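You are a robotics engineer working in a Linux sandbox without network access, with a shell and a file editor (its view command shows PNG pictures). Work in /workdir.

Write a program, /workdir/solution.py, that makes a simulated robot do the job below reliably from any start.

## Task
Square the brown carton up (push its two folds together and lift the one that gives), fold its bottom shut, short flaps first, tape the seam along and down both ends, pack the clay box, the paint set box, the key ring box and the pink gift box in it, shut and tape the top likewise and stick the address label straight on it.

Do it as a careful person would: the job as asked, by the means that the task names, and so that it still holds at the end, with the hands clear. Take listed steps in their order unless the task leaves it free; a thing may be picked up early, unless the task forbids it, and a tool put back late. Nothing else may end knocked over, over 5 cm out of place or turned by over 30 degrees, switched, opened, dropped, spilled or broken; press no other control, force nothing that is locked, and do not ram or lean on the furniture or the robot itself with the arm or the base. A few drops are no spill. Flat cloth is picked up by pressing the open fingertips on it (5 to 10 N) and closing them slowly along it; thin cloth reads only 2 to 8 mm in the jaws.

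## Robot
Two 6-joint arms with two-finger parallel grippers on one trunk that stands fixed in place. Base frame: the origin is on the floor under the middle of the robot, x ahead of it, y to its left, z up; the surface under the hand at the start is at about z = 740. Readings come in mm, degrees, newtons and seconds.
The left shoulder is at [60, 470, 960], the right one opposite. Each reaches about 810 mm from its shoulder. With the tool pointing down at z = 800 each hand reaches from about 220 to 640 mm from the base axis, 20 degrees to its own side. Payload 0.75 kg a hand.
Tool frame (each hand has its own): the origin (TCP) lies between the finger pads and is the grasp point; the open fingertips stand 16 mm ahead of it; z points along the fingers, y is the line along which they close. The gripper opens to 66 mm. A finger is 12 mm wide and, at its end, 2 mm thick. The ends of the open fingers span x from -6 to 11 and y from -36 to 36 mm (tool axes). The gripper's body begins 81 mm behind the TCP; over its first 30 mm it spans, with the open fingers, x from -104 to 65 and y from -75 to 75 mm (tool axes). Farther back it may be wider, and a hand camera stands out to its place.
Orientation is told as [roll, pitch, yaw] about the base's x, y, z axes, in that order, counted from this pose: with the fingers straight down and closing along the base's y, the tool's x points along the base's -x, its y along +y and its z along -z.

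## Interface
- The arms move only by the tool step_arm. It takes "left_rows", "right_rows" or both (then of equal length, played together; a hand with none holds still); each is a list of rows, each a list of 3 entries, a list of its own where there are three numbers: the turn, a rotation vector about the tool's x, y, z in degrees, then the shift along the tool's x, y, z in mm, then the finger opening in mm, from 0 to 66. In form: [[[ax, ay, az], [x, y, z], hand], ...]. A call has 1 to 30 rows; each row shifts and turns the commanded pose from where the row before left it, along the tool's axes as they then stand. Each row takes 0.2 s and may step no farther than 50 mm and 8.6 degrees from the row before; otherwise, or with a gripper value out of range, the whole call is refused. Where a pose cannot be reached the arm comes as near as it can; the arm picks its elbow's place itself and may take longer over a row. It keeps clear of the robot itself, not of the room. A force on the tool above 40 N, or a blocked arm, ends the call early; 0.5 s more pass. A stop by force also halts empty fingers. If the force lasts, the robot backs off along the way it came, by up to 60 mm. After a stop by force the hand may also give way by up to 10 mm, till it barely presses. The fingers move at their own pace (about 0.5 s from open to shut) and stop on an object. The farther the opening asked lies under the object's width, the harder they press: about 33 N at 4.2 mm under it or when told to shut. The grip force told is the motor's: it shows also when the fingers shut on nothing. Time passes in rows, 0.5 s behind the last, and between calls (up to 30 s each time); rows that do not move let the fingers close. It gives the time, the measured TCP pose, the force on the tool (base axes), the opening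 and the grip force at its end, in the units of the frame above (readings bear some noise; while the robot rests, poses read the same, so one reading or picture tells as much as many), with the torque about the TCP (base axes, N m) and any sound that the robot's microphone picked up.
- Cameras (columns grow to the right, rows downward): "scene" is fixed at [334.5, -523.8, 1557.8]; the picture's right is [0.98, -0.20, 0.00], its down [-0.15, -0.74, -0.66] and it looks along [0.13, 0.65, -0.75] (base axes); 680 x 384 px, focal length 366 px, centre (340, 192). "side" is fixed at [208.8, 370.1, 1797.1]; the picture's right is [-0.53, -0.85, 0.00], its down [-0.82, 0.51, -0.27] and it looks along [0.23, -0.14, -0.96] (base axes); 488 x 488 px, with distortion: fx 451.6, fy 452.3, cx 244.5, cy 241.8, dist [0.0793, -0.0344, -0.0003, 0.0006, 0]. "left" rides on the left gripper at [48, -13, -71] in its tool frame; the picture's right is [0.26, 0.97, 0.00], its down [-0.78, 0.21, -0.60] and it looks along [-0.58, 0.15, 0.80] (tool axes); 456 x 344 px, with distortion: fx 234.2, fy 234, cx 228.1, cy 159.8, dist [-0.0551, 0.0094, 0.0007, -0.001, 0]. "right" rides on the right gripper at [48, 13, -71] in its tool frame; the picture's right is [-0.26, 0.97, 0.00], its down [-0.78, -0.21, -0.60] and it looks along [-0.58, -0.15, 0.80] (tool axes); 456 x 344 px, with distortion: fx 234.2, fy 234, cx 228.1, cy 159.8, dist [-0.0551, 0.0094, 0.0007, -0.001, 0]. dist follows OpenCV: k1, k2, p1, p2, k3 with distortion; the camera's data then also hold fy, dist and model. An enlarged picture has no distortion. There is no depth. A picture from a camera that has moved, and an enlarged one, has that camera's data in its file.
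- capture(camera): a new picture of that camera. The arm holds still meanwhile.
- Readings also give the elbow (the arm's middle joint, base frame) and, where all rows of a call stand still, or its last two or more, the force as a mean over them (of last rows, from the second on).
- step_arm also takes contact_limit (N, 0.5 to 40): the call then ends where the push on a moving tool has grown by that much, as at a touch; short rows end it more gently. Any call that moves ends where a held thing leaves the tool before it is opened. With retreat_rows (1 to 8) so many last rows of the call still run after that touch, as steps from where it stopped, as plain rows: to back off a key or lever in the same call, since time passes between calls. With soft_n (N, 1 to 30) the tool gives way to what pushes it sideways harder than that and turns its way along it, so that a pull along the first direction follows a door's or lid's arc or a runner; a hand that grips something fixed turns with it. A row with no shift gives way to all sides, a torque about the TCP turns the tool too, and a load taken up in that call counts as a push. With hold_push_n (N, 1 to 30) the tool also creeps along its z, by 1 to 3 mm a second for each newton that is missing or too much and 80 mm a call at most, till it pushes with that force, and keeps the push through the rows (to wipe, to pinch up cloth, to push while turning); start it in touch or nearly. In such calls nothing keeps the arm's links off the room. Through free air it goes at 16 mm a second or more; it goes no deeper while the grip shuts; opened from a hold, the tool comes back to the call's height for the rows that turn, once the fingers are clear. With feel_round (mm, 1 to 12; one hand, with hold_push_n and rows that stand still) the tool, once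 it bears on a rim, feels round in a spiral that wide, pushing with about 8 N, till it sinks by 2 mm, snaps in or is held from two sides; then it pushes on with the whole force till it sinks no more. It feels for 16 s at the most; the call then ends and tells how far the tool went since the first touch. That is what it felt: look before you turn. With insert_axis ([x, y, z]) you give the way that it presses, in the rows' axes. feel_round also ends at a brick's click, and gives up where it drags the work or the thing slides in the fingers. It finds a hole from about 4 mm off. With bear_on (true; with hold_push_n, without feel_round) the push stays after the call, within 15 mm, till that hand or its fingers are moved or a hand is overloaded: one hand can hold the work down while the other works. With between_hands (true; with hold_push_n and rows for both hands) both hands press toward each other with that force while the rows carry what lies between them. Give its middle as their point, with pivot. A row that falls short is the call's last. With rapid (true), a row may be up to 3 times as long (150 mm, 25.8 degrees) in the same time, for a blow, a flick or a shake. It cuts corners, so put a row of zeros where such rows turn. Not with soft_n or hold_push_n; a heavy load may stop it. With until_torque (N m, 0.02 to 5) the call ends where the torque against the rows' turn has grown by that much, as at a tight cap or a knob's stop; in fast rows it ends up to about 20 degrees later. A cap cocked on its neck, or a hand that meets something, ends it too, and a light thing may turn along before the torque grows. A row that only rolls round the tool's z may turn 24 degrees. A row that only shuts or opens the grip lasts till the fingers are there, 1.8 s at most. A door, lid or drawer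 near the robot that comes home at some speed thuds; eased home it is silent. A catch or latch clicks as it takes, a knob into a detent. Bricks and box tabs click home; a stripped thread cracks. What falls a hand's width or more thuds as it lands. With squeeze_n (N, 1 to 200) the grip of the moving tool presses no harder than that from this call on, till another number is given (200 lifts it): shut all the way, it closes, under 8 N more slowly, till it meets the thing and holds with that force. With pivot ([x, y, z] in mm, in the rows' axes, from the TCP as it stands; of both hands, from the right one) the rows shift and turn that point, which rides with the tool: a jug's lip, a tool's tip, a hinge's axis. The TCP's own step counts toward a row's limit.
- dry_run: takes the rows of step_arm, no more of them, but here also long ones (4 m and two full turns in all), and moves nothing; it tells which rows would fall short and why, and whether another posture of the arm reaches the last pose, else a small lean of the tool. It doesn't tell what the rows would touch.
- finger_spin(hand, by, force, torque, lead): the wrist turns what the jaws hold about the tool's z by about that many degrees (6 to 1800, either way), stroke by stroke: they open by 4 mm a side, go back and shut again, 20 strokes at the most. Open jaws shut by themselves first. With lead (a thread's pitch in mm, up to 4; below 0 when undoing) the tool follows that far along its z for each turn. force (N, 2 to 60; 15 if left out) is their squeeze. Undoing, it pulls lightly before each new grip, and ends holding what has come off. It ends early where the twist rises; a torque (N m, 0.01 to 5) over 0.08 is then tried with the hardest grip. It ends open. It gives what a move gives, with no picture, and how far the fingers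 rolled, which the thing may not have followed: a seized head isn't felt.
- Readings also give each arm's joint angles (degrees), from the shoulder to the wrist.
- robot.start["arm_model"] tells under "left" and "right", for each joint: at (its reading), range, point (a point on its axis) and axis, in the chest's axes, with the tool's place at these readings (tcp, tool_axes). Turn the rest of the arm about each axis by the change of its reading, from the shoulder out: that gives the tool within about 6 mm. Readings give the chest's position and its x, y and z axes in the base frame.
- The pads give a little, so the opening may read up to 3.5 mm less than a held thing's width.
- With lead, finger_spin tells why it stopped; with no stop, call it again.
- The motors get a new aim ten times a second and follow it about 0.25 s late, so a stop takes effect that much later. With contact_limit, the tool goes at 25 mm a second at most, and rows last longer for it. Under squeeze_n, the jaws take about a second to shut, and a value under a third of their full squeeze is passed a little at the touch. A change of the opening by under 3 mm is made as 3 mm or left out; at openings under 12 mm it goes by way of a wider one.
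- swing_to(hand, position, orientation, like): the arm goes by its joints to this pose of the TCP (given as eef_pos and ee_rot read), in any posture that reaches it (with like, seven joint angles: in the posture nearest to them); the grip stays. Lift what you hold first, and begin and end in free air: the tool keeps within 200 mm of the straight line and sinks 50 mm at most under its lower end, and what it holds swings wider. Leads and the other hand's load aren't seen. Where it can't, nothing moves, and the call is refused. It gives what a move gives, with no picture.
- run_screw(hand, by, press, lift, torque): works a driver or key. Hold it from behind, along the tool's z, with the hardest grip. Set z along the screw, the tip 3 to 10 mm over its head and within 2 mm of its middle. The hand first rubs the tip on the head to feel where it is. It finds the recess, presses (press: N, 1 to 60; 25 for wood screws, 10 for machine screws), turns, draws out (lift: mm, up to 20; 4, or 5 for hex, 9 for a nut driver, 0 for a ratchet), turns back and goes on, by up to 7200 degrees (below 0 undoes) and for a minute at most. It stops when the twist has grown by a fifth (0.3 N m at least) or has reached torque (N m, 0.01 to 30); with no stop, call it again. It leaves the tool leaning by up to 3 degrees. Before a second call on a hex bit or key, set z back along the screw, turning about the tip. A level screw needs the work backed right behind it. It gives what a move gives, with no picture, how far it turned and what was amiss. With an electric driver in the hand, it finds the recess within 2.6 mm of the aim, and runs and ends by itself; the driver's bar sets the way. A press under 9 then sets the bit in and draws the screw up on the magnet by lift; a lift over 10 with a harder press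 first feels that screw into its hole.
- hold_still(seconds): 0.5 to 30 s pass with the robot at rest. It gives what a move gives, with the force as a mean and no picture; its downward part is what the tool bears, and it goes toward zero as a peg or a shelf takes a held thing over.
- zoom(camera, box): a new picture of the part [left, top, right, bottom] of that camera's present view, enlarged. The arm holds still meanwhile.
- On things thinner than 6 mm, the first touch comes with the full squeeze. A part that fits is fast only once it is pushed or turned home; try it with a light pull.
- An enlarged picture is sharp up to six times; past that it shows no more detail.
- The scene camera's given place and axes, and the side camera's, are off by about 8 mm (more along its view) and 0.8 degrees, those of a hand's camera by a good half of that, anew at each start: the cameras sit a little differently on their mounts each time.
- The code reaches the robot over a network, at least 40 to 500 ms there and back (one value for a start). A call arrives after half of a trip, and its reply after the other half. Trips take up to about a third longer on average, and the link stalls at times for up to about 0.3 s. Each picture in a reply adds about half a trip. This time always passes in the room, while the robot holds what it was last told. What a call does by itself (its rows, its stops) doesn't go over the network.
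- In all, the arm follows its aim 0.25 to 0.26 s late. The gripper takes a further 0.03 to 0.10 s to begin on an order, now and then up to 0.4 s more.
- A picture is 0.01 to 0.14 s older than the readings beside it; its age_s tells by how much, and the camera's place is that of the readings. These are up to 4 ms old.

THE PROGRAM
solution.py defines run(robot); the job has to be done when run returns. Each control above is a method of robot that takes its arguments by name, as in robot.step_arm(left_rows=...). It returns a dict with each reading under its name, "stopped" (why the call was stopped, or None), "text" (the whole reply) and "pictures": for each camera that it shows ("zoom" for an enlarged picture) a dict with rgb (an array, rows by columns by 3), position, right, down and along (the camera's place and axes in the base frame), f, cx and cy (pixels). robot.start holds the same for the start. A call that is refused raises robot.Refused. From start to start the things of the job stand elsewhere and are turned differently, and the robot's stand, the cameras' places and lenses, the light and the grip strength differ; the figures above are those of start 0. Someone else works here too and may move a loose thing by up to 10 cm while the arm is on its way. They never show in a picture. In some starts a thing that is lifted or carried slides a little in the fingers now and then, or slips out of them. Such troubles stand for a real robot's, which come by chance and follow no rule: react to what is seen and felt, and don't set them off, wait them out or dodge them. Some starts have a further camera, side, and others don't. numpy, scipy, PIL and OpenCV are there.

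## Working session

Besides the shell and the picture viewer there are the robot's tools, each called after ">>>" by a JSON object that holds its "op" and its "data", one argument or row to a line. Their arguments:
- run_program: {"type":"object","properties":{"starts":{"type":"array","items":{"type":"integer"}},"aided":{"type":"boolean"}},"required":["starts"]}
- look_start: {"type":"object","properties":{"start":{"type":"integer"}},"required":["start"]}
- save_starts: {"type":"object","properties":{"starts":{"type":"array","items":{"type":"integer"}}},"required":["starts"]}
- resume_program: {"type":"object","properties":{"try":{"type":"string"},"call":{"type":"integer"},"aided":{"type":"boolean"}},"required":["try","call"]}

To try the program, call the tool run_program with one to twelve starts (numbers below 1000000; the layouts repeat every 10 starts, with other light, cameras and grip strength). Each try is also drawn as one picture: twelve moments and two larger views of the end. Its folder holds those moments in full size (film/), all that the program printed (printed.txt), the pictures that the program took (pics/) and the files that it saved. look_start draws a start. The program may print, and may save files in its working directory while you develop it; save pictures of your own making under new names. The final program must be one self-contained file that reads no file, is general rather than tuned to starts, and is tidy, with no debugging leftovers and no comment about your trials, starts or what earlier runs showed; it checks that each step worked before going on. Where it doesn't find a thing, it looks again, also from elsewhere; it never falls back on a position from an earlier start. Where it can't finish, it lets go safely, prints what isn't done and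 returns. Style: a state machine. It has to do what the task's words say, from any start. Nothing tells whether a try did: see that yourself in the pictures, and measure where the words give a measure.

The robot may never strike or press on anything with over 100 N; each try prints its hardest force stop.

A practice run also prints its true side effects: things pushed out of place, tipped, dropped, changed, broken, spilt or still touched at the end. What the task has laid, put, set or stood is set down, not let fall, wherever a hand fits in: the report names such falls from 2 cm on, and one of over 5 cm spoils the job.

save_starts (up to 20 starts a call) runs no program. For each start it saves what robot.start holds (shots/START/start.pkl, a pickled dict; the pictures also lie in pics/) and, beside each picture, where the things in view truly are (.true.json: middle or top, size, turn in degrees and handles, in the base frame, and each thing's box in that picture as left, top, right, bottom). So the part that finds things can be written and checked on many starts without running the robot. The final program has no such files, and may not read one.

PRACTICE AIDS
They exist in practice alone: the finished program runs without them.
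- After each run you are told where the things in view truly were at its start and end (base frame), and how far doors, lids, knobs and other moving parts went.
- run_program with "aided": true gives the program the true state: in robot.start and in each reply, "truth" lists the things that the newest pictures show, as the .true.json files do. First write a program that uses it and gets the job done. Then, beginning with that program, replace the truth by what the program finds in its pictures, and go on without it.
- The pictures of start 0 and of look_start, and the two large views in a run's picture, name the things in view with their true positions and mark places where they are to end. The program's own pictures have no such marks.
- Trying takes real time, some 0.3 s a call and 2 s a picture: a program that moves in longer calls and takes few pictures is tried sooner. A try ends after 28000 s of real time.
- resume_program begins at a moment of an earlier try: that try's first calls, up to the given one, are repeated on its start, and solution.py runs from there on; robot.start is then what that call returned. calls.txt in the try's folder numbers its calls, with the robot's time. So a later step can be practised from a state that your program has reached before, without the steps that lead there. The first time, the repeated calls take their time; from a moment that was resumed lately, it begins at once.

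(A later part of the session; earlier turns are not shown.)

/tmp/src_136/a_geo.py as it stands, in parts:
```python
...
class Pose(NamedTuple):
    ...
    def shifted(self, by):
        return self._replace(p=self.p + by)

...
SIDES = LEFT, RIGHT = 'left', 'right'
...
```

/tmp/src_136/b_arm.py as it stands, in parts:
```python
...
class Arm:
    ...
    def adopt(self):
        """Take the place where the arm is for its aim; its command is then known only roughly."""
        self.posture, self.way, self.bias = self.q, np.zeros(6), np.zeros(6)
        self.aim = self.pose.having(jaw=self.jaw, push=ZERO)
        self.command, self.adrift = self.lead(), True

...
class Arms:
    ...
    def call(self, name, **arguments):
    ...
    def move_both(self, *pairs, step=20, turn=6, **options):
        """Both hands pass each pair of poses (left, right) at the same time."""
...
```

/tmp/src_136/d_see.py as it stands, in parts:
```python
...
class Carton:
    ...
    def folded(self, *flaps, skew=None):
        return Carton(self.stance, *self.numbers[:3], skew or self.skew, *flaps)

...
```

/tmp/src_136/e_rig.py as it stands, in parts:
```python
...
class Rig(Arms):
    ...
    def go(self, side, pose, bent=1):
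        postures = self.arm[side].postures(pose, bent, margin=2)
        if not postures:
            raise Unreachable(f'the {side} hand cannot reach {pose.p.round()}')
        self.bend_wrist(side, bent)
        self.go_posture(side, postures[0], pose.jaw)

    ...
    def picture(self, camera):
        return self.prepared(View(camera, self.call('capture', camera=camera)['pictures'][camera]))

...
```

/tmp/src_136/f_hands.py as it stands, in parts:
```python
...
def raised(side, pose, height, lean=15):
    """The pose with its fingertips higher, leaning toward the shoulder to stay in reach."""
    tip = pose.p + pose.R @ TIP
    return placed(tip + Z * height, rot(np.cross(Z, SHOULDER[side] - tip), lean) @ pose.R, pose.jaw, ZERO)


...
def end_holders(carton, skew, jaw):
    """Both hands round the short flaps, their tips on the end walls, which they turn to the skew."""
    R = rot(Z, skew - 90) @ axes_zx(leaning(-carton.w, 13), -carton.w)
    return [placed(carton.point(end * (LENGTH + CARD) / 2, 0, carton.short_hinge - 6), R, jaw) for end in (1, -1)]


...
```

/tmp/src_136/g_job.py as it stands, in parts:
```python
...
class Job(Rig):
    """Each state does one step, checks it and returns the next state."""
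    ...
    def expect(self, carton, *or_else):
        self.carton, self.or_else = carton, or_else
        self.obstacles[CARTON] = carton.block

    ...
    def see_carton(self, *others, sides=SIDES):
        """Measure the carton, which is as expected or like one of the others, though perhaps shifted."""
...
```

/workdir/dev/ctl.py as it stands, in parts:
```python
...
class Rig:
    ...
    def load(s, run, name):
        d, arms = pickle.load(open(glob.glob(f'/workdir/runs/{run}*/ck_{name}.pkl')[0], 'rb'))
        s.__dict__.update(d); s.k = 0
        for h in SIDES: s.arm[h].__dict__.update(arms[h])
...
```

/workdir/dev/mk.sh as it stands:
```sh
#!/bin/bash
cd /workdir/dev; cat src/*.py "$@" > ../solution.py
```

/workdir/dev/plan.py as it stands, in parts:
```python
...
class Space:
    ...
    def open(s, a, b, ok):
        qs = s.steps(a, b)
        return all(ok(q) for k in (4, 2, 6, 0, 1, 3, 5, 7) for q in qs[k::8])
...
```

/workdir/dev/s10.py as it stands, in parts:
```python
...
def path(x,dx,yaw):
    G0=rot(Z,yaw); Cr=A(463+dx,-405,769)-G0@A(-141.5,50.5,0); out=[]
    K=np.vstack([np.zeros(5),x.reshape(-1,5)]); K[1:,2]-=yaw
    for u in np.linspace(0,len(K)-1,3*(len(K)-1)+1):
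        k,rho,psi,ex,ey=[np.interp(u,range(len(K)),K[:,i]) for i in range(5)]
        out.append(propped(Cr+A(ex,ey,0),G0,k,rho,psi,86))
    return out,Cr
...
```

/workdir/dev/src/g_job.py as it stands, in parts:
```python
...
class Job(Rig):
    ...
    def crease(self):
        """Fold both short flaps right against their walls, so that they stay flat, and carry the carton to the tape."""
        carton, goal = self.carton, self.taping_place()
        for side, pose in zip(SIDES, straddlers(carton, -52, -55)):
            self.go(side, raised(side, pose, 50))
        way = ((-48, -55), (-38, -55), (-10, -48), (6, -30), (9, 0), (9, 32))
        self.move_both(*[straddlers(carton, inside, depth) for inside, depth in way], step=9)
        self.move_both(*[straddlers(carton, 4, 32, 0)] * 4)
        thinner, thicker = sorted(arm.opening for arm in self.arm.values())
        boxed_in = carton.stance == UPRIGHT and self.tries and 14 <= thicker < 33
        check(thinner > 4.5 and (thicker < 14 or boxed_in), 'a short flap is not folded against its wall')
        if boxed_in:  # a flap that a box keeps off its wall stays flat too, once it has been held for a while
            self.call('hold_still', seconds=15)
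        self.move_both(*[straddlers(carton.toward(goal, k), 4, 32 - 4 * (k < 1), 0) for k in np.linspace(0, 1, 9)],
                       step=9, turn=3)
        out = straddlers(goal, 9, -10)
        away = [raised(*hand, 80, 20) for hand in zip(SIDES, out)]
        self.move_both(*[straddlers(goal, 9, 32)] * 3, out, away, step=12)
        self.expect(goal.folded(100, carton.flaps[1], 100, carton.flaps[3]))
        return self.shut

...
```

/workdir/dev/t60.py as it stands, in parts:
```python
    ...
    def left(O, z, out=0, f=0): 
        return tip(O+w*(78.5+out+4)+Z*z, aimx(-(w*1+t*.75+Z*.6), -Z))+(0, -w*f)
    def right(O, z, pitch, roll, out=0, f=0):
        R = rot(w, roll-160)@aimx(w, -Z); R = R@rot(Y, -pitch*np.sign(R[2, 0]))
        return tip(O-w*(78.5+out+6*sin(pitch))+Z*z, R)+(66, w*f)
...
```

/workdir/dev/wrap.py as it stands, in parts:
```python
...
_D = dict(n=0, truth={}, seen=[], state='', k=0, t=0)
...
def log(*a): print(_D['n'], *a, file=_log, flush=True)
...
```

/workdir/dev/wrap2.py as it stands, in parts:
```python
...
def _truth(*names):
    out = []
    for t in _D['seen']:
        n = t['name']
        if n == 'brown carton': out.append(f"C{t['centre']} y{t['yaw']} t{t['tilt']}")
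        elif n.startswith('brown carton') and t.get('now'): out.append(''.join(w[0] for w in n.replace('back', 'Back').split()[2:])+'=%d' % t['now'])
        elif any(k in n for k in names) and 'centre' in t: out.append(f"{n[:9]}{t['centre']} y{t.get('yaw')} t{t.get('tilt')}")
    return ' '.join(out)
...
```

View /workdir/pics/m1.png

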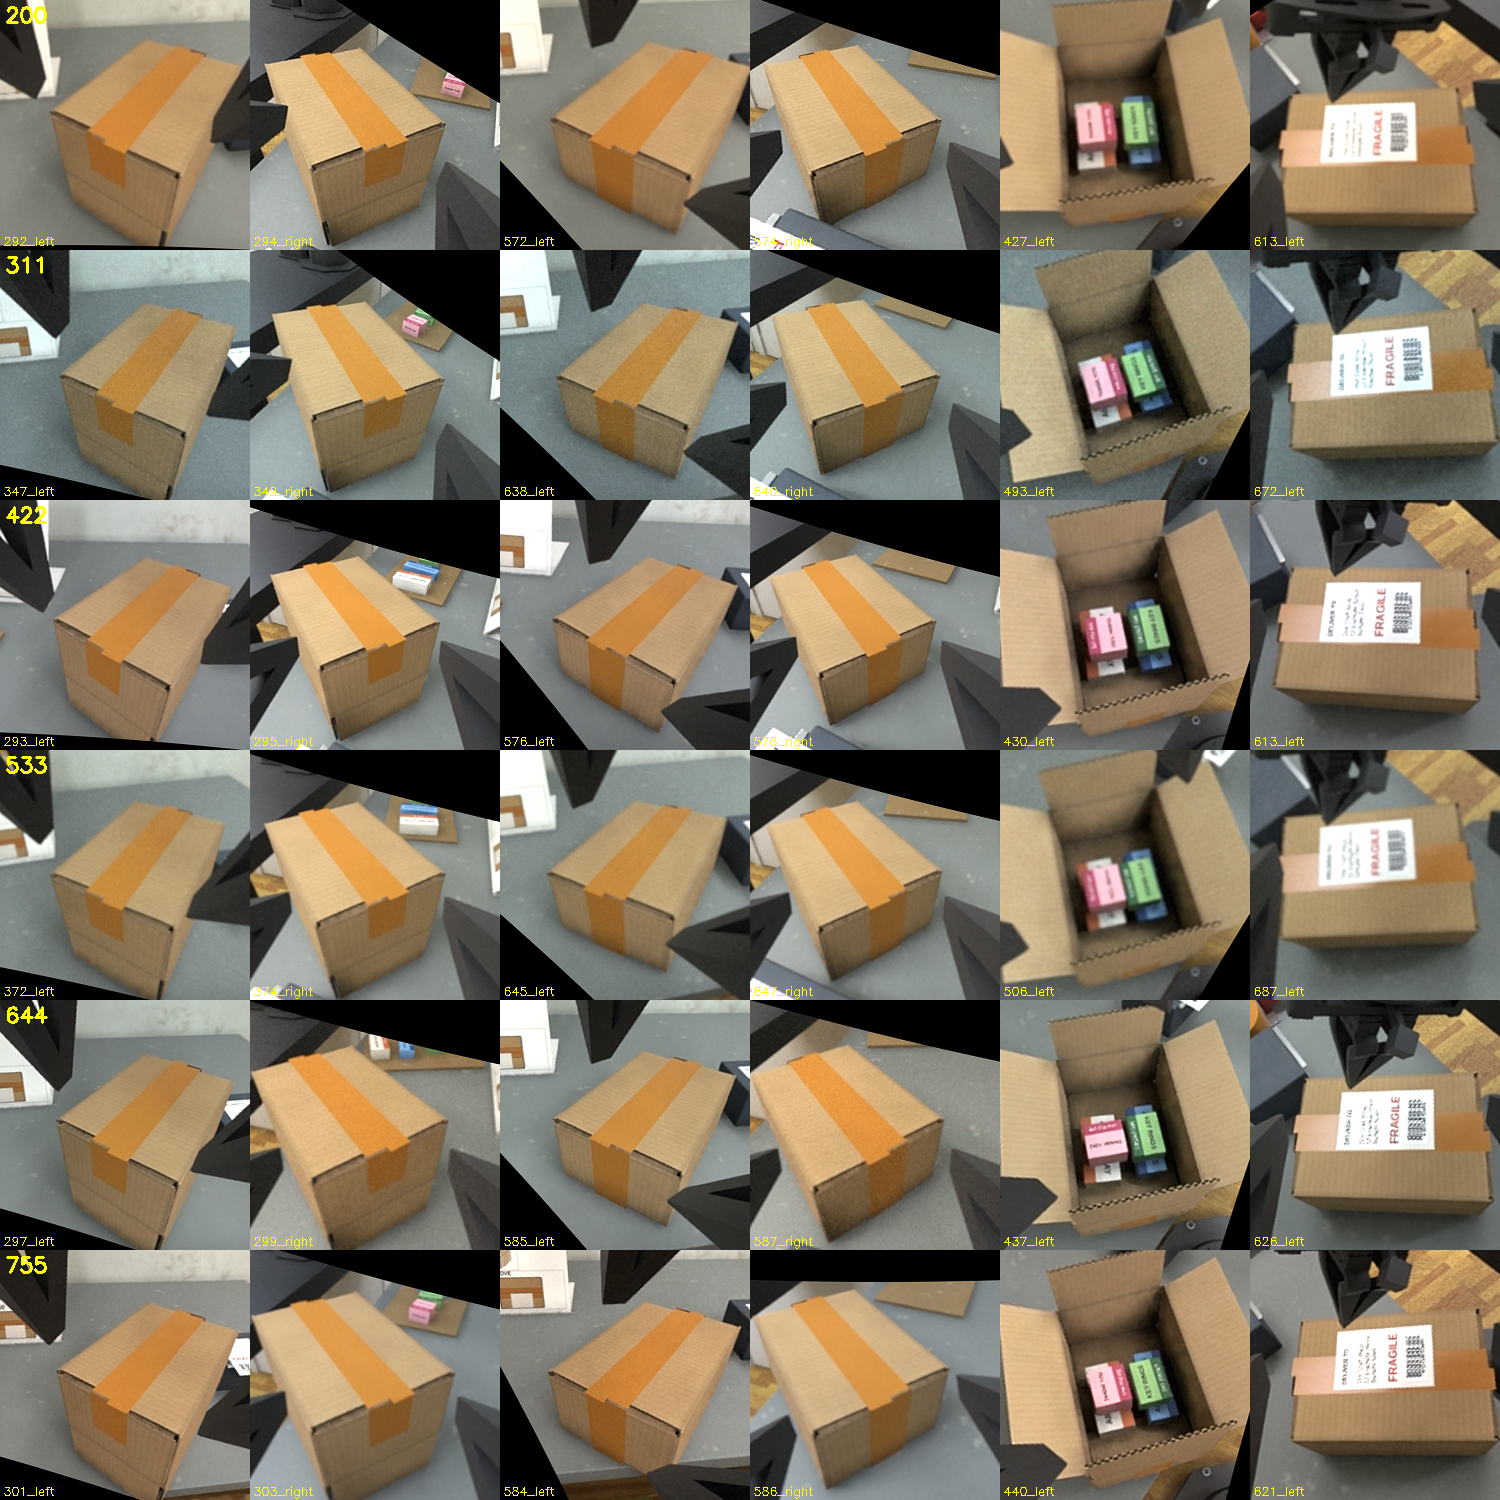

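View /workdir/pics/m2.png

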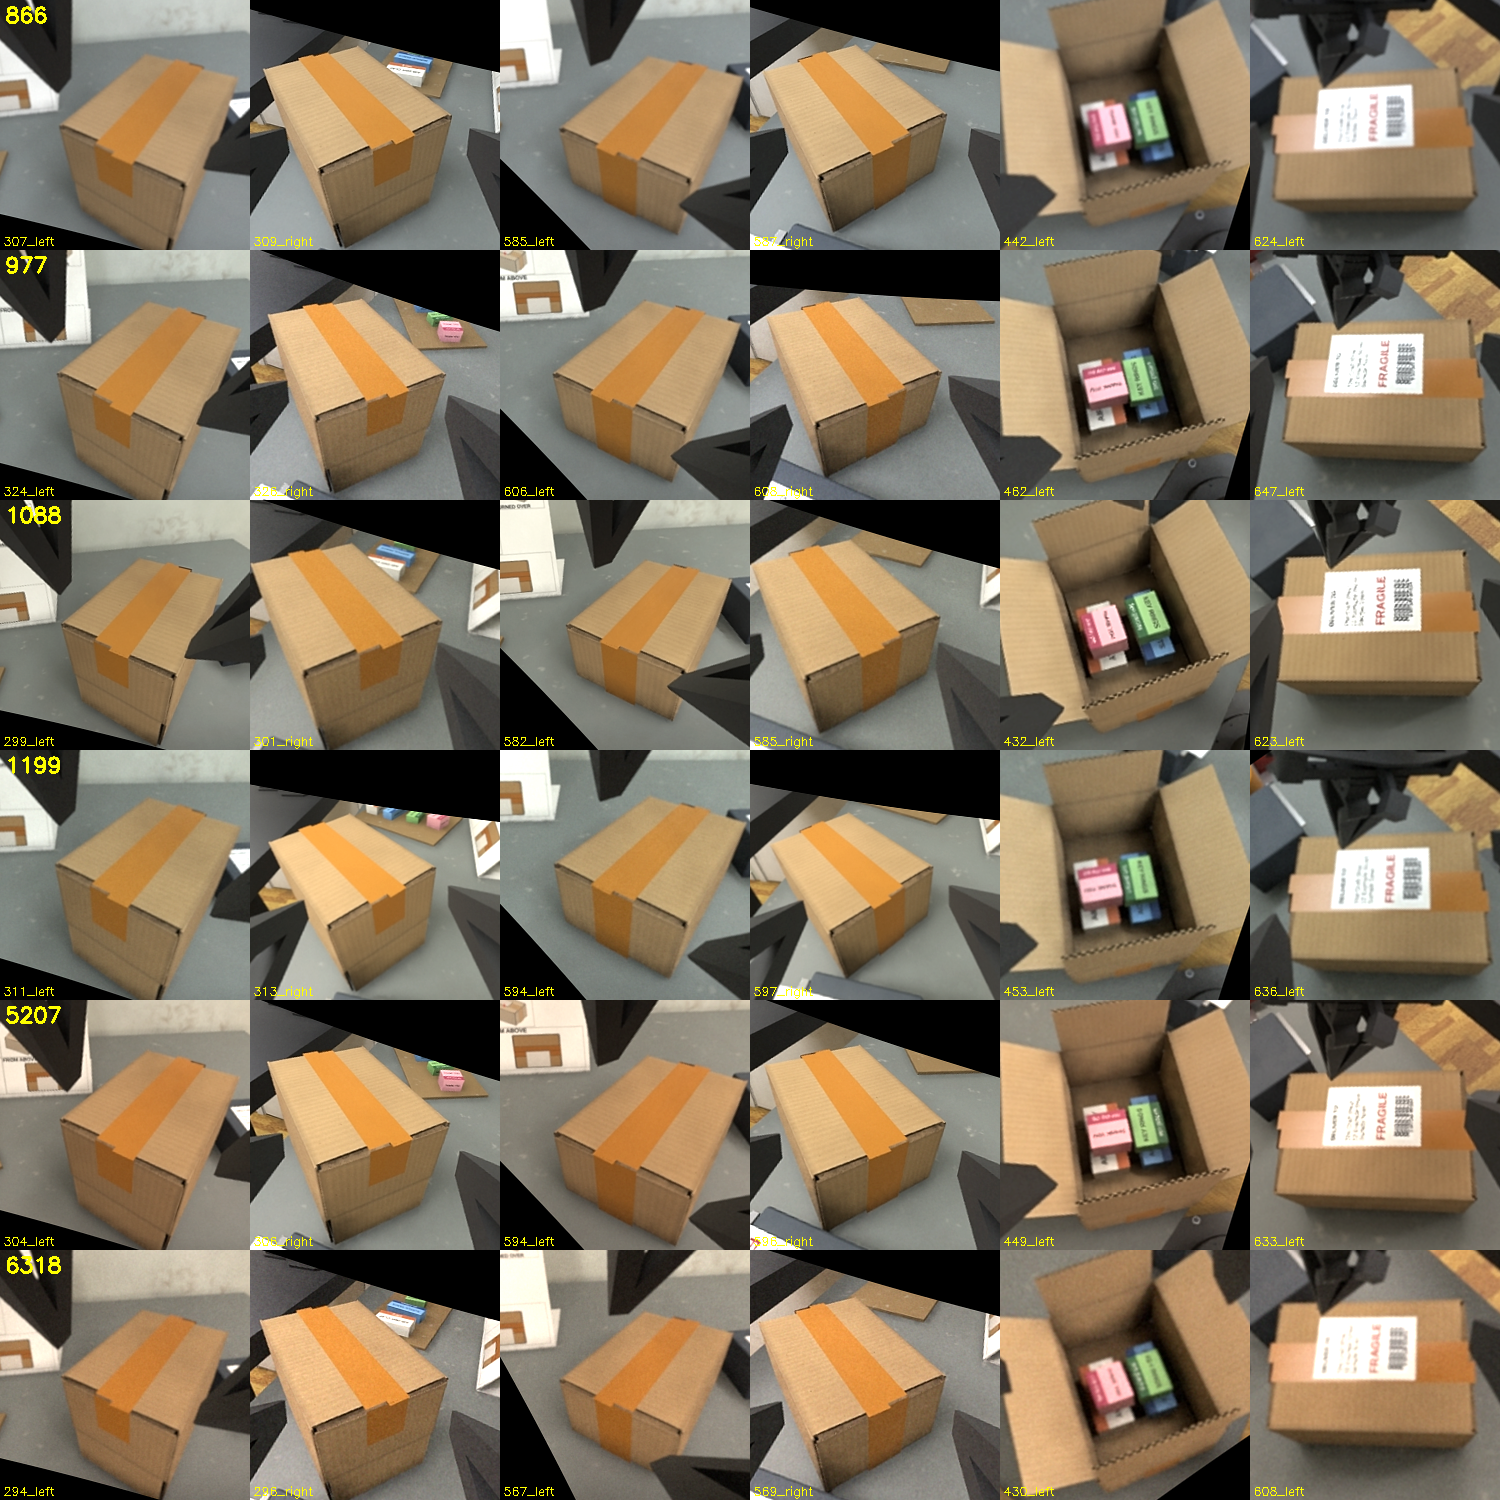

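```bash
cd /workdir; for s in 200 533 977 1199 311; do echo -n "$s: "; ls runs/136_start$s/pics/*.png | xargs -n1 basename | sort -n | python3 -c "
import sys
L=[l.strip()[:-4].split('_') for l in sys.stdin]
o='';p=0
for n,k in L:
    n=int(n)
    if n-p>6:o+=' [%d]'%n
    o+=k[0];p=n
print(o)"; done; cat runs/136_start*/printed.txt | sort | uniq -c; cmp solution.py dev/clean_136.py && cmp solution.py runs/136_start200/solution.py && echo same
```

```text
200: lrsssszzlllllllllrrrrrrrrrlllrrrlrzz [92]lrzz [120]lrzz [137]lrzz [150]lrzz [164]lrzz [179]lzzr [199]l [230]ll [282]rlrzzzzlrlrzz [318]lrzz [333]lrzzll [355]lzzlll [377]lzzlll [401]lzzlll [423]lzzllrzz [441]lrzz [456]lzzr [476]l [505]ll [561]rlrzzzzlrlrzzr [603]lzz [613]lzz
533: lrsssszzlllllllllrrrrrrrrrlllrrrlrzz [92]lrzz [120]lrzz [138]lrzz [151]lrzz [163]lrzz [176]lrzz [188]lrzz [200]lrzz [213]lrzz [225]lrzz [238]lrzz [252]lzzr [272]l [308]ll [362]rlrzzzzlrlrzz [397]lrzz [411]lrzzll [433]lzzlll [454]lzzllll [479]lzzlll [502]lzzllrzz [521]lrzz [535]lzzr [553]l [581]ll [635]rlrzzzzlrlrzzr [676]lzz [687]lzz
977: lrsssszzlllllllllrrrrrrrrrlllrrrlrzz [92]lrzz [106]lrzz [133]lrzz [150]lrzz [163]lrzz [176]lrzz [189]lrzz [203]lzzr [223]l [252]ll [314]rlrzzzzlrlrzz [349]lrzz [363]lrzzll [386]lzzlll [410]lzzllll [434]lzzllll [458]lzzllrzz [477]lrzz [491]lzzr [512]l [541]ll [595]rlrzzzzlrlrzzr [634]lzz [647]lzz
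1199: lrsssszzlllllllllrrrrrrrrrlllrrrlrzz [92]lrzz [106]lrzz [133]lrzz [150]lrzz [163]lrzz [177]lrzz [192]lzzr [212]l [244]ll [301]rlrzzzzlrlrzz [336]lrzz [351]lrzzll [375]lzzlll [399]lzzllll [425]lzzllll [448]lzzllrzz [467]lrzz [482]lzzr [501]l [531]ll [584]rlrzzzzlrlrzzr [625]lzz [636]lzz
311: lrsssszzlllllllllrrrrrrrrrlllrrrlrzz [92]lrzz [119]lrzz [146]lrzz [163]lrzz [176]lrzz [188]lrzz [200]lrzz [214]lrzz [228]lzzr [247]l [282]ll [337]rlrzzzzlrlrzz [372]lrzz [386]lrzzll [409]lzzlll [433]lzzlllllll [466]lzzlll [489]lzzllrzz [508]lrzz [522]lzzr [540]l [575]ll [628]rlrzzzzlrlrzzr [662]lzz [672]lzz
     12 All done.
      1 square: the walls did not part
same
```

View /workdir/runs/136_start533/film.png

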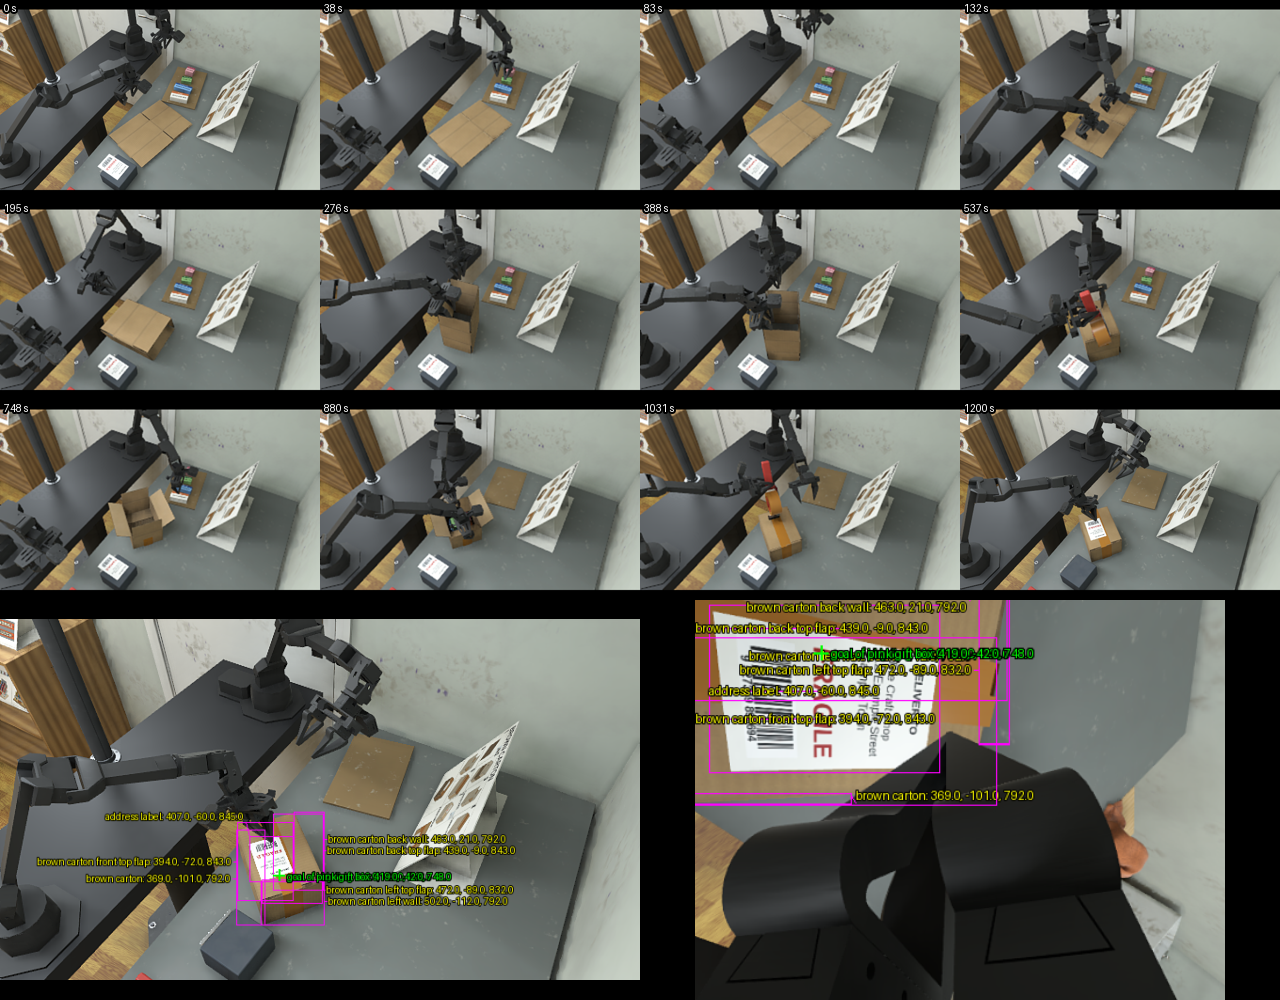

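```bash
cd /workdir; grep -n "def true_up" -A22 solution.py; for d in runs/136_start* runs/130_start* runs/129_start*; do echo -n "$(basename $d):"; ls $d/pics/*.png | xargs -n1 basename | sort -n | python3 -c "
import sys,re
s=''.join(l.split('_')[1][0] for l in sys.stdin)
i=s.index('lzzrl'); print(s[:i].count('lrzz'),end='  ')"; done; echo; grep -n -i -E "open\(|pickle|truth|print\(" solution.py; grep -c "" solution.py; grep -n -i -E "#.*\b(start [0-9]|run [0-9]|trial|tried|earlier)" solution.py
```

```text
1470:    def true_up(self):
1471-        """Twist the skewed tube past square, so that it springs back to nearly square."""
1472-        carton = self.see_carton(self.carton.folded(skew=84))
1473-        if carton.stance == LYING:
1474-            return self.slide
1475-        if carton.skew > 81:
1476-            self.done.add(SQUARED)
1477-            return self.crease
1478-        for side, pose in zip(SIDES, end_holders(carton, carton.skew, 36)):
1479-            self.go(side, raised(side, pose, 105))
1480-        self.move_both([pose.shifted(Z * 60) for pose in end_holders(carton, carton.skew, 36)],
1481-                       end_holders(carton, carton.skew, 36), *[end_holders(carton, carton.skew, 0)] * 3, step=12)
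1482-        check(all(1 < arm.opening < 8 for arm in self.arm.values()), 'an end wall is not between the fingers')
1483-        self.move_both(end_holders(carton, 120 if carton.skew < 77 else 128, 0), end_holders(carton, 90, 0), turn=3)
1484-        out = [pose.shifted(Z * 60) for pose in end_holders(carton, 90, 36)]
1485-        away = [raised(*hand, 45) for hand in zip(SIDES, out)]
1486-        self.move_both(*[end_holders(carton, 90, 36)] * 3, out, away, step=12)
1487-        self.expect(carton.folded(skew=84))
1488-        return self.true_up
1489-
1490-    # ---- folding an end shut
1491-
1492-    def taping_place(self):
136_start1088:6  136_start1199:7  136_start200:6  136_start311:9  136_start422:6  136_start5207:6  136_start533:12  136_start6318:6  136_start644:6  136_start755:6  136_start866:7  136_start977:8  130_start1059:6  130_start2170:8  130_start271:8  130_start3284:6  130_start382:7  130_start4397:8  130_start493:7  130_start504:6  130_start615:6  130_start726:6  130_start837:6  130_start948:6  129_start150:6  129_start151:7  129_start152:6  129_start153:6  129_start154:8  129_start155:7  129_start156:9  129_start157:6  129_start158:6  129_start159:6  129_start160:6  129_start163:8  
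1349:    def room_to_open(self, flat, goal, aside):
1363:            return self.room_to_open(place, opened[aside], aside)
2053:                print(f'{state.__name__}: {trouble}')
2059:        print('Not done: ' + '; '.join(undone) if undone else 'All done.')
2063
```

```bash
cd /workdir/dev; cat > /tmp/x_t.py <<'E'
MAXFAIL=3
STOP='crease'
SLOW={}
E
./mk.sh wrap.py wrap2.py /tmp/x_t.py; grep -h -A14 "STATE true_up" ../runs/135_start88/log.txt | cut -c1-170 | head -20
```

```text
137 STATE true_up t 248.6 tries 0
143    fit 4 [426.   84.6 107.1  67.3   0.    0.    0.    0. ] doubt [0.5 1.2 0.2 0.6] share 0.12 84
143    fit 4 [418.3 108.6 107.1  53.7   0.    0.    0.    0. ] doubt [0.5 1.4 0.2 0.6] share 0.14 96
143    fit 4 [389.3  35.5 108.9  68.6   2.2   1.7   0.2   0.7] doubt [0.3 0.2 0.1 0.2] share 0.70 588
143    fit 4 [389.3  35.5 108.9  68.6   2.2   1.7   0.2   0.7] doubt [0.3 0.2 0.1 0.2] share 0.70 588
143    truth C[305.0, 35.0, 866.0] y-72.0 t90 lbf=0 fbf=1 Bbf=0 lw=68 rw=68 Bw=111
146   L1480 l e[ 3.9 -0.7 -0.4] o2.8 F[ 1 -1  6] q[99 59] r e[0.8 1.1 1.9] o3.0 F[2 1 4] q[66 72]
147   L1483 l e[ 1.7 -1.7  0.1] o2.8 F[ 5 -8  0] q[95 65] r e[ 3.2 -2.   2.6] o2.8 F[ 2 -1  2] q[71 67]
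148   L1486 l e[ 1.5 -2.2  1.5] o35.6 F[  7 -10   4] q[96 64] r e[-1.  -0.7  0.8] o35.9 F[ 9 11  2] q[77 60]
148 STATE true_up t 274.2 tries 0
154    fit 4 [384.2  23.5 110.4  82.2   1.    1.4   1.3  -1.7] doubt [0.2 0.2 0.1 0.2] share 0.68 570
154    fit 4 [384.2  23.5 110.4  82.2   1.    1.4   1.3  -1.7] doubt [0.2 0.2 0.1 0.2] share 0.68 570
154    truth C[302.0, 3.0, 866.0] y-70.0 t90 fbf=-1 rbf=0 Bbf=0 lw=82 rw=82 Bw=97
154 STATE crease t 278.7 tries 0
```

>>> {"op": "run_program", "data": {
  "starts": [533],
  "aided": true
}}

```text
start 533: the program ran to its end; ended at 247 s after 132 calls; force stops 0; side effects: none; picture: runs/137_start533/film.png
truly, at the start (base frame, mm): clay box middle [467.0, 301.0, 765.0], turned -167.0 degrees; brown carton inside top [417.0, 117.0, 818.0], turned -106.0 degrees; paint set box middle [453.0, 380.0, 763.0], turned -174.0 degrees; key ring box middle [439.0, 458.0, 761.0], turned -164.0 degrees; pink gift box middle [425.0, 537.0, 767.0], turned -177.0 degrees; address label middle [423.0, -260.0, 815.0], turned -94.0 degrees; brown carton back bottom flap middle [334.0, -15.0, 751.0], turned to 0.0 degrees (shut 90.0, open 0.0); brown carton back wall middle [420.0, -39.0, 751.0], turned to 178.0 degrees (shut 90.0, open 0.0); brown carton right wall middle [410.0, -73.0, 744.0], turned to 2.0 degrees (shut 90.0, open 0.0); brown carton front bottom flap middle [374.0, 129.0, 742.0], turned to 0.0 degrees (shut 90.0, open 0.0); brown carton back top flap middle [505.0, -63.0, 751.0], turned to 0.0 degrees (shut 90.0, open 0.0); brown carton right top flap middle [492.0, -96.0, 744.0], turned to -0.0 degrees (shut 90.0, open 0.0); brown carton left bottom flap middle [387.0, 162.0, 748.0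], turned to 0.0 degrees (shut 90.0, open 0.0); brown carton left wall middle [469.0, 139.0, 748.0], turned to 2.0 degrees (shut 90.0, open 0.0); brown carton front top flap middle [545.0, 82.0, 742.0], turned to 0.0 degrees (shut 90.0, open 0.0); order ware board middle [451.0, 420.0, 744.0], turned -170.0 degrees
truly, at the end (base frame, mm): brown carton middle [335.0, 12.0, 866.0], turned -71.0 degrees; clay box middle [467.0, 301.0, 765.0], turned -167.0 degrees; brown carton inside top [407.0, 37.0, 911.0], turned -71.0 degrees; paint set box middle [453.0, 380.0, 763.0], turned -174.0 degrees; key ring box middle [439.0, 458.0, 761.0], turned -164.0 degrees; pink gift box middle [425.0, 537.0, 767.0], turned -177.0 degrees; address label middle [423.0, -260.0, 815.0], turned -94.0 degrees; brown carton left bottom flap middle [372.0, 142.0, 951.0], turned to -0.4 degrees (shut 90.0, open 0.0); brown carton front bottom flap middle [336.0, 13.0, 955.0], turned to 1.4 degrees (shut 90.0, open 0.0); brown carton right bottom flap middle [444.0, -69.0, 951.0], turned to 0.3 degrees (shut 90.0, open 0.0); brown carton back bottom flap middle [481.0, 60.0, 955.0], turned to -0.5 degrees (shut 90.0, open 0.0); brown carton left wall middle [372.0, 142.0, 866.0], turned to 89.3 degrees (shut 90.0, open 0.0); brown carton right wall middle [444.0, -70.0, 866.0], turned to 89.3 degrees (shut 90.0, open 0.0); brown carton back wall middle [481.0, 60.0, 866.0], turned to 90.7 degrees (shut 90.0, open 0.0); brown carton left top flap middle [372.0, 142.0, 782.0], turned to 0.0 degrees (shut 90.0, open 0.0); brown carton right top flap middle [444.0, -70.0, 782.0], turned to 0.0 degrees (shut 90.0, open 0.0)
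truly, parts that move: brown carton back bottom flap turns from 90 (shut) to 0 (open) degrees: 0 at the start, -2 to 0 on the way, -0.5 at the end; brown carton back wall turns from 90 (shut) to 0 (open) degrees: 178 at the start, 73 to 178 on the way, 90.7 at the end; brown carton right wall turns from 90 (shut) to 0 (open) degrees: 2 at the start, 2 to 107 on the way, 89.3 at the end; brown carton front bottom flap turns from 90 (shut) to 0 (open) degrees: 0 at the start, 0 to 9.8 on the way, 1.4 at the end; brown carton back top flap turns from 90 (shut) to 0 (open) degrees: 0 at the start, 0 to 0.1 on the way, 0.1 at the end; brown carton right top flap turns from 90 (shut) to 0 (open) degrees: -0 at the start, -0 to -0 on the way, 0 at the end; brown carton left bottom flap turns from 90 (shut) to 0 (open) degrees: 0 at the start, -0.4 to 0 on the way, -0.4 at the end; brown carton left wall turns from 90 (shut) to 0 (open) degrees: 2 at the start, 2 to 107 on the way, 89.3 at the end
ended in crease
```

```bash
cd /workdir; cp dev/clean_136.py solution.py; grep -E "STATE true|truth C|L14[0-9][0-9] l" runs/137_start533/log.txt | tail -12 | cut -c1-170; python3 - <<'E'
import glob,os,cv2,numpy as np
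F=sorted(glob.glob('/workdir/runs/136_start533/pics/*.png'),key=lambda f:int(os.path.basename(f).split('_')[0]))
F=[f for f in F if 136<=int(os.path.basename(f).split('_')[0])<=236]
Z=[f for f in F if 'zoom' in f][1::2]
ims=[]
for f in Z:
    im=cv2.resize(cv2.imread(f),(330,330)); cv2.putText(im,os.path.basename(f),(3,20),0,.6,(0,255,255),2); ims.append(im)
while len(ims)%4: ims.append(ims[0]*0)
cv2.imwrite('/workdir/pics/m.png',np.vstack([np.hstack(ims[i:i+4]) for i in range(0,len(ims),4)]))
E
```

```text
106   L1455 l e[0.6 1.8 0.8] o3.1 F[-1  9  4] q[92 77]
108   L1463 l e[-0.6  3.7 -1.7] o3.1 F[-12  12  -4] q[56 87]
109   L1464 l e[1.4 1.2 1.7] o3.1 F[ 2 -2  4] q[57 84]
110   L1465 l e[1.1 2.  1.1] o24.1 F[-6  6 -3] q[57 84]
111   L1466 l e[0.3 1.2 1.2] o24.1 F[ 12 -10   4] q[73 72]
111 STATE true_up t 214.2 tries 0
117    truth C[317.0, 30.0, 866.0] y-72.0 t90 fbf=1 Bbf=0 lw=72 rw=72 Bw=107
120   L1480 l e[ 0.2 -0.3  4.6] o2.8 F[-1 -1 13] q[97 60] r e[ 5.1 -1.9  9.5] o2.8 F[ 4  6 12] q[68 71]
121   L1483 l e[2.6 0.7 4.7] o2.8 F[ 5 -7  4] q[93 66] r e[3.1 0.7 8.7] o2.4 F[ -8 -10   4] q[71 66]
122   L1486 l e[-2.8  0.1  1.6] o35.7 F[ 6 -9  2] q[95 64] r e[ 1.8 -0.3  2.2] o35.7 F[ 9 11  3] q[76 60]
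122 STATE true_up t 240.4 tries 0
128    truth C[335.0, 12.0, 866.0] y-71.0 t90 lbf=0 fbf=1 rbf=0 Bbf=0 lw=89 rw=89 Bw=90
```

View /workdir/pics/m.png

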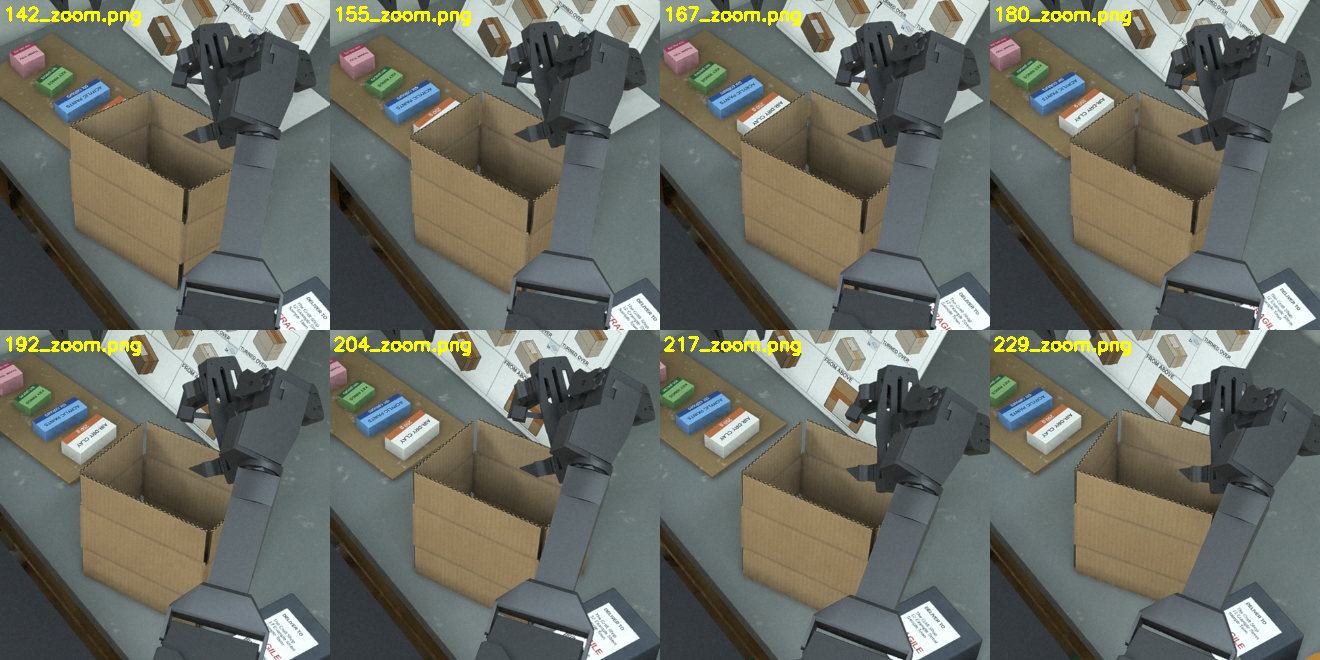

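```bash
cd /workdir/dev; sed -n 156,166p ../runs/136_start533/calls.txt; ls ../runs/137_start533 | grep ck_; cat > /tmp/x_t2.py <<'E'
MAXFAIL=4
STOP='crease'
def _begin(robot):
    job = Job.__new__(Job); job.robot = robot; job.reply = robot.start
    st = pickle.load(open('/workdir/runs/137_start533/start.pkl', 'rb'))
    job.__dict__.update({k: v for k, v in Job(type('R', (), dict(start=st))).__dict__.items() if k not in ('robot', 'reply')})
    d, state, D = pickle.load(open(glob.glob('/workdir/runs/137_start533/ck_122_true_up*')[0], 'rb')); _D.update(D)
    job.__dict__.update({k: getattr(job, v[1]) if isinstance(v, tuple) and len(v) == 2 and isinstance(v[0], str) and v[0] == 'M' else v for k, v in d.items()})
    job.call('hold_still', seconds=.5)
    for a in job.arm.values(): a.adopt()
    return job
def _tr(s,tag):
    s.picture('scene'); t=_truth(); print('  ',tag,t[:32],re.findall(r'[lr]w=\d+',t)[:1],'o',s.left.opening,s.right.opening,'ez',[round(float(a.pose.p[2]-a.aim.p[2]),1) for a in s.arm.values()])
def twist(self,carton,far,near):
    for side, pose in zip(SIDES, end_holders(carton, carton.skew, 36)):
        self.go(side, raised(side, pose, 105))
    self.move_both([pose.shifted(Z * 60) for pose in end_holders(carton, carton.skew, 36)],
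                   end_holders(carton, carton.skew, 36), *[end_holders(carton, carton.skew, 0)] * 3, step=12)
    _tr(self,'held')
    self.move_both(end_holders(carton, far, 0), turn=3); _tr(self,'far %d'%far)
    self.move_both(end_holders(carton, near, 0), turn=3); _tr(self,'near %d'%near)
    out = [pose.shifted(Z * 60) for pose in end_holders(carton, near, 36)]
    away = [raised(*hand, 45) for hand in zip(SIDES, out)]
    self.move_both(*[end_holders(carton, near, 36)] * 3); _tr(self,'open')
    self.move_both(out, away, step=12); _tr(self,'away')
    self.expect(carton.folded(skew=84))
def run(robot):
    job = _begin(robot); _D['fails'] = 0; _D['state']='true_up'
    try:
        for far,near in PLAN:
            c=job.see_carton(job.carton.folded(skew=84)); print('seen',c.numbers[:4],'grip',job.reply['left_grip_force'])
            twist(job,c,far,near)
        print('seen',job.see_carton().numbers[:4])
    except Exception as e: print('CRASH', repr(e)[:200]); log(traceback.format_exc())
PLAN=[(128,90),(128,90),(138,90)]
E
./mk.sh wrap.py wrap2.py /tmp/x_t2.py
```

```text
156 316.3 s step_arm
157 316.4 s capture
158 318.8 s step_arm
159 318.8 s capture
160 318.9 s zoom
161 319.0 s zoom
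162 322.2 s step_arm
163 324.6 s step_arm
164 328.1 s step_arm
165 334.7 s step_arm
166 338.7 s step_arm
ck_102_stand_up_185.7.pkl
ck_111_true_up_214.2.pkl
ck_122_true_up_240.4.pkl
ck_128_crease_244.8.pkl
ck_46_survey_82.5.pkl
ck_62_slide_110.2.pkl
ck_73_slide_133.0.pkl
ck_79_square_137.5.pkl
ck_96_slide_182.1.pkl
```

>>> {"op": "resume_program", "data": {
  "try": "136_start533",
  "call": 161,
  "aided": true
}}

```text
start 533: the program ran to its end; ended at 404 s after 63 calls; force stops 0; side effects: none; picture: runs/138_start533/film.png
truly, at the start (base frame, mm): clay box middle [467.0, 301.0, 765.0], turned -167.0 degrees; brown carton inside top [417.0, 117.0, 818.0], turned -106.0 degrees; paint set box middle [453.0, 380.0, 763.0], turned -174.0 degrees; key ring box middle [439.0, 458.0, 761.0], turned -164.0 degrees; pink gift box middle [425.0, 537.0, 767.0], turned -177.0 degrees; address label middle [423.0, -260.0, 815.0], turned -94.0 degrees; brown carton back bottom flap middle [334.0, -15.0, 751.0], turned to 0.0 degrees (shut 90.0, open 0.0); brown carton back wall middle [420.0, -39.0, 751.0], turned to 178.0 degrees (shut 90.0, open 0.0); brown carton right wall middle [410.0, -73.0, 744.0], turned to 2.0 degrees (shut 90.0, open 0.0); brown carton front bottom flap middle [374.0, 129.0, 742.0], turned to 0.0 degrees (shut 90.0, open 0.0); brown carton back top flap middle [505.0, -63.0, 751.0], turned to 0.0 degrees (shut 90.0, open 0.0); brown carton right top flap middle [492.0, -96.0, 744.0], turned to -0.0 degrees (shut 90.0, open 0.0); brown carton left bottom flap middle [387.0, 162.0, 748.0], turned to 0.0 degrees (shut 90.0, open 0.0); brown carton left wall middle [469.0, 139.0, 748.0], turned to 2.0 degrees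 (shut 90.0, open 0.0); brown carton front top flap middle [545.0, 82.0, 742.0], turned to 0.0 degrees (shut 90.0, open 0.0); order ware board middle [451.0, 420.0, 744.0], turned -170.0 degrees
truly, at the end (base frame, mm): brown carton middle [324.0, -87.0, 866.0], turned -64.0 degrees; clay box middle [467.0, 301.0, 765.0], turned -167.0 degrees; brown carton inside top [392.0, -53.0, 911.0], turned -64.0 degrees; paint set box middle [453.0, 380.0, 763.0], turned -174.0 degrees; key ring box middle [439.0, 458.0, 761.0], turned -164.0 degrees; pink gift box middle [425.0, 537.0, 767.0], turned -177.0 degrees; address label middle [434.0, -271.0, 815.0], turned -96.0 degrees; brown carton left bottom flap middle [347.0, 37.0, 951.0], turned to -0.0 degrees (shut 90.0, open 0.0); brown carton front bottom flap middle [323.0, -88.0, 955.0], turned to -1.5 degrees (shut 90.0, open 0.0); brown carton right bottom flap middle [446.0, -164.0, 951.0], turned to -0.6 degrees (shut 90.0, open 0.0); brown carton back bottom flap middle [470.0, -40.0, 955.0], turned to 0.1 degrees (shut 90.0, open 0.0); brown carton left wall middle [347.0, 37.0, 866.0], turned to 81.4 degrees (shut 90.0, open 0.0); brown carton right wall middle [446.0, -164.0, 866.0], turned to 81.4 degrees (shut 90.0, open 0.0); brown carton back wall middle [470.0, -40.0, 866.0], turned to 98.6 degrees (shut 90.0, open 0.0); brown carton left top flap middle [347.0, 37.0, 782.0], turned to 0.0 degrees (shut 90.0, open 0.0); brown carton front top flap middle [324.0, -87.0, 778.0], turned to 0.0 degrees (shut 90.0, open 0.0)
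truly, parts that move: brown carton back bottom flap turns from 90 (shut) to 0 (open) degrees: 0 at the start, -3.1 to 0.1 on the way, 0.1 at the end; brown carton back wall turns from 90 (shut) to 0 (open) degrees: 178 at the start, 55.8 to 178 on the way, 98.6 at the end; brown carton right wall turns from 90 (shut) to 0 (open) degrees: 2 at the start, 2 to 124.2 on the way, 81.4 at the end; brown carton front bottom flap turns from 90 (shut) to 0 (open) degrees: 0 at the start, -6.9 to 1.6 on the way, -1.5 at the end; brown carton back top flap turns from 90 (shut) to 0 (open) degrees: 0 at the start, -0.5 to 0.9 on the way, -0.5 at the end; brown carton right top flap turns from 90 (shut) to 0 (open) degrees: -0 at the start, -0 to 3.6 on the way, 1.5 at the end; brown carton left bottom flap turns from 90 (shut) to 0 (open) degrees: 0 at the start, -1.5 to 0.9 on the way, -0 at the end; brown carton left wall turns from 90 (shut) to 0 (open) degrees: 2 at the start, 2 to 124.2 on the way, 81.4 at the end
seen [406.8 -23.7 113.8  78.3] grip 0.0
   held C[329.0, -43.0, 866.0] y-66.0 t8 ['rw=78'] o 2.8 2.8 ez [1.6, 1.7]
   far 128 C[364.0, -96.0, 867.0] y-65.0 t9 ['rw=124'] o 2.8 2.8 ez [0.5, 0.8]
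   near 90 C[332.0, -59.0, 866.0] y-65.0 t9 ['rw=89'] o 2.8 2.8 ez [0.0, 0.6]
   open C[331.0, -59.0, 866.0] y-66.0 t9 ['rw=83'] o 35.7 36.0 ez [0.8, 0.2]
   away C[331.0, -59.0, 866.0] y-66.0 t9 ['rw=82'] o 35.7 36.0 ez [0.6, 1.1]
seen [403.4 -36.  114.5  82.1] grip 0.0
   held C[325.0, -59.0, 866.0] y-65.0 t9 ['rw=80'] o 2.8 2.8 ez [1.2, 0.0]
   far 128 C[350.0, -100.0, 867.0] y-66.0 t ['rw=117'] o 4.2 4.2 ez [2.6, -0.1]
   near 90 C[329.0, -73.0, 866.0] y-65.0 t9 ['rw=89'] o 2.8 2.8 ez [0.4, -0.6]
   open C[328.0, -73.0, 866.0] y-65.0 t9 ['rw=81'] o 35.7 36.0 ez [0.7, -0.7]
   away C[327.0, -73.0, 866.0] y-65.0 t9 ['rw=81'] o 35.7 36.0 ez [0.2, 1.4]
seen [400.4 -50.  115.4  81.1] grip 0.1
   held C[321.0, -74.0, 866.0] y-63.0 t9 ['rw=79'] o 2.8 2.8 ez [-0.7, -1.7]
   far 138 C[357.0, -122.0, 868.0] y-64.0 t ['rw=123'] o 5.2 4.5 ez [2.7, -1.6]
   near 90 C[325.0, -87.0, 867.0] y-63.0 t9 ['rw=88'] o 2.8 2.8 ez [-0.2, -1.1]
   open C[324.0, -87.0, 866.0] y-63.0 t9 ['rw=81'] o 35.7 36.0 ez [-0.5, -0.9]
   away C[324.0, -87.0, 866.0] y-64.0 t9 ['rw=81'] o 35.7 36.0 ez [0.2, -1.1]
seen [396.2 -62.6 116.9  81.1]
```

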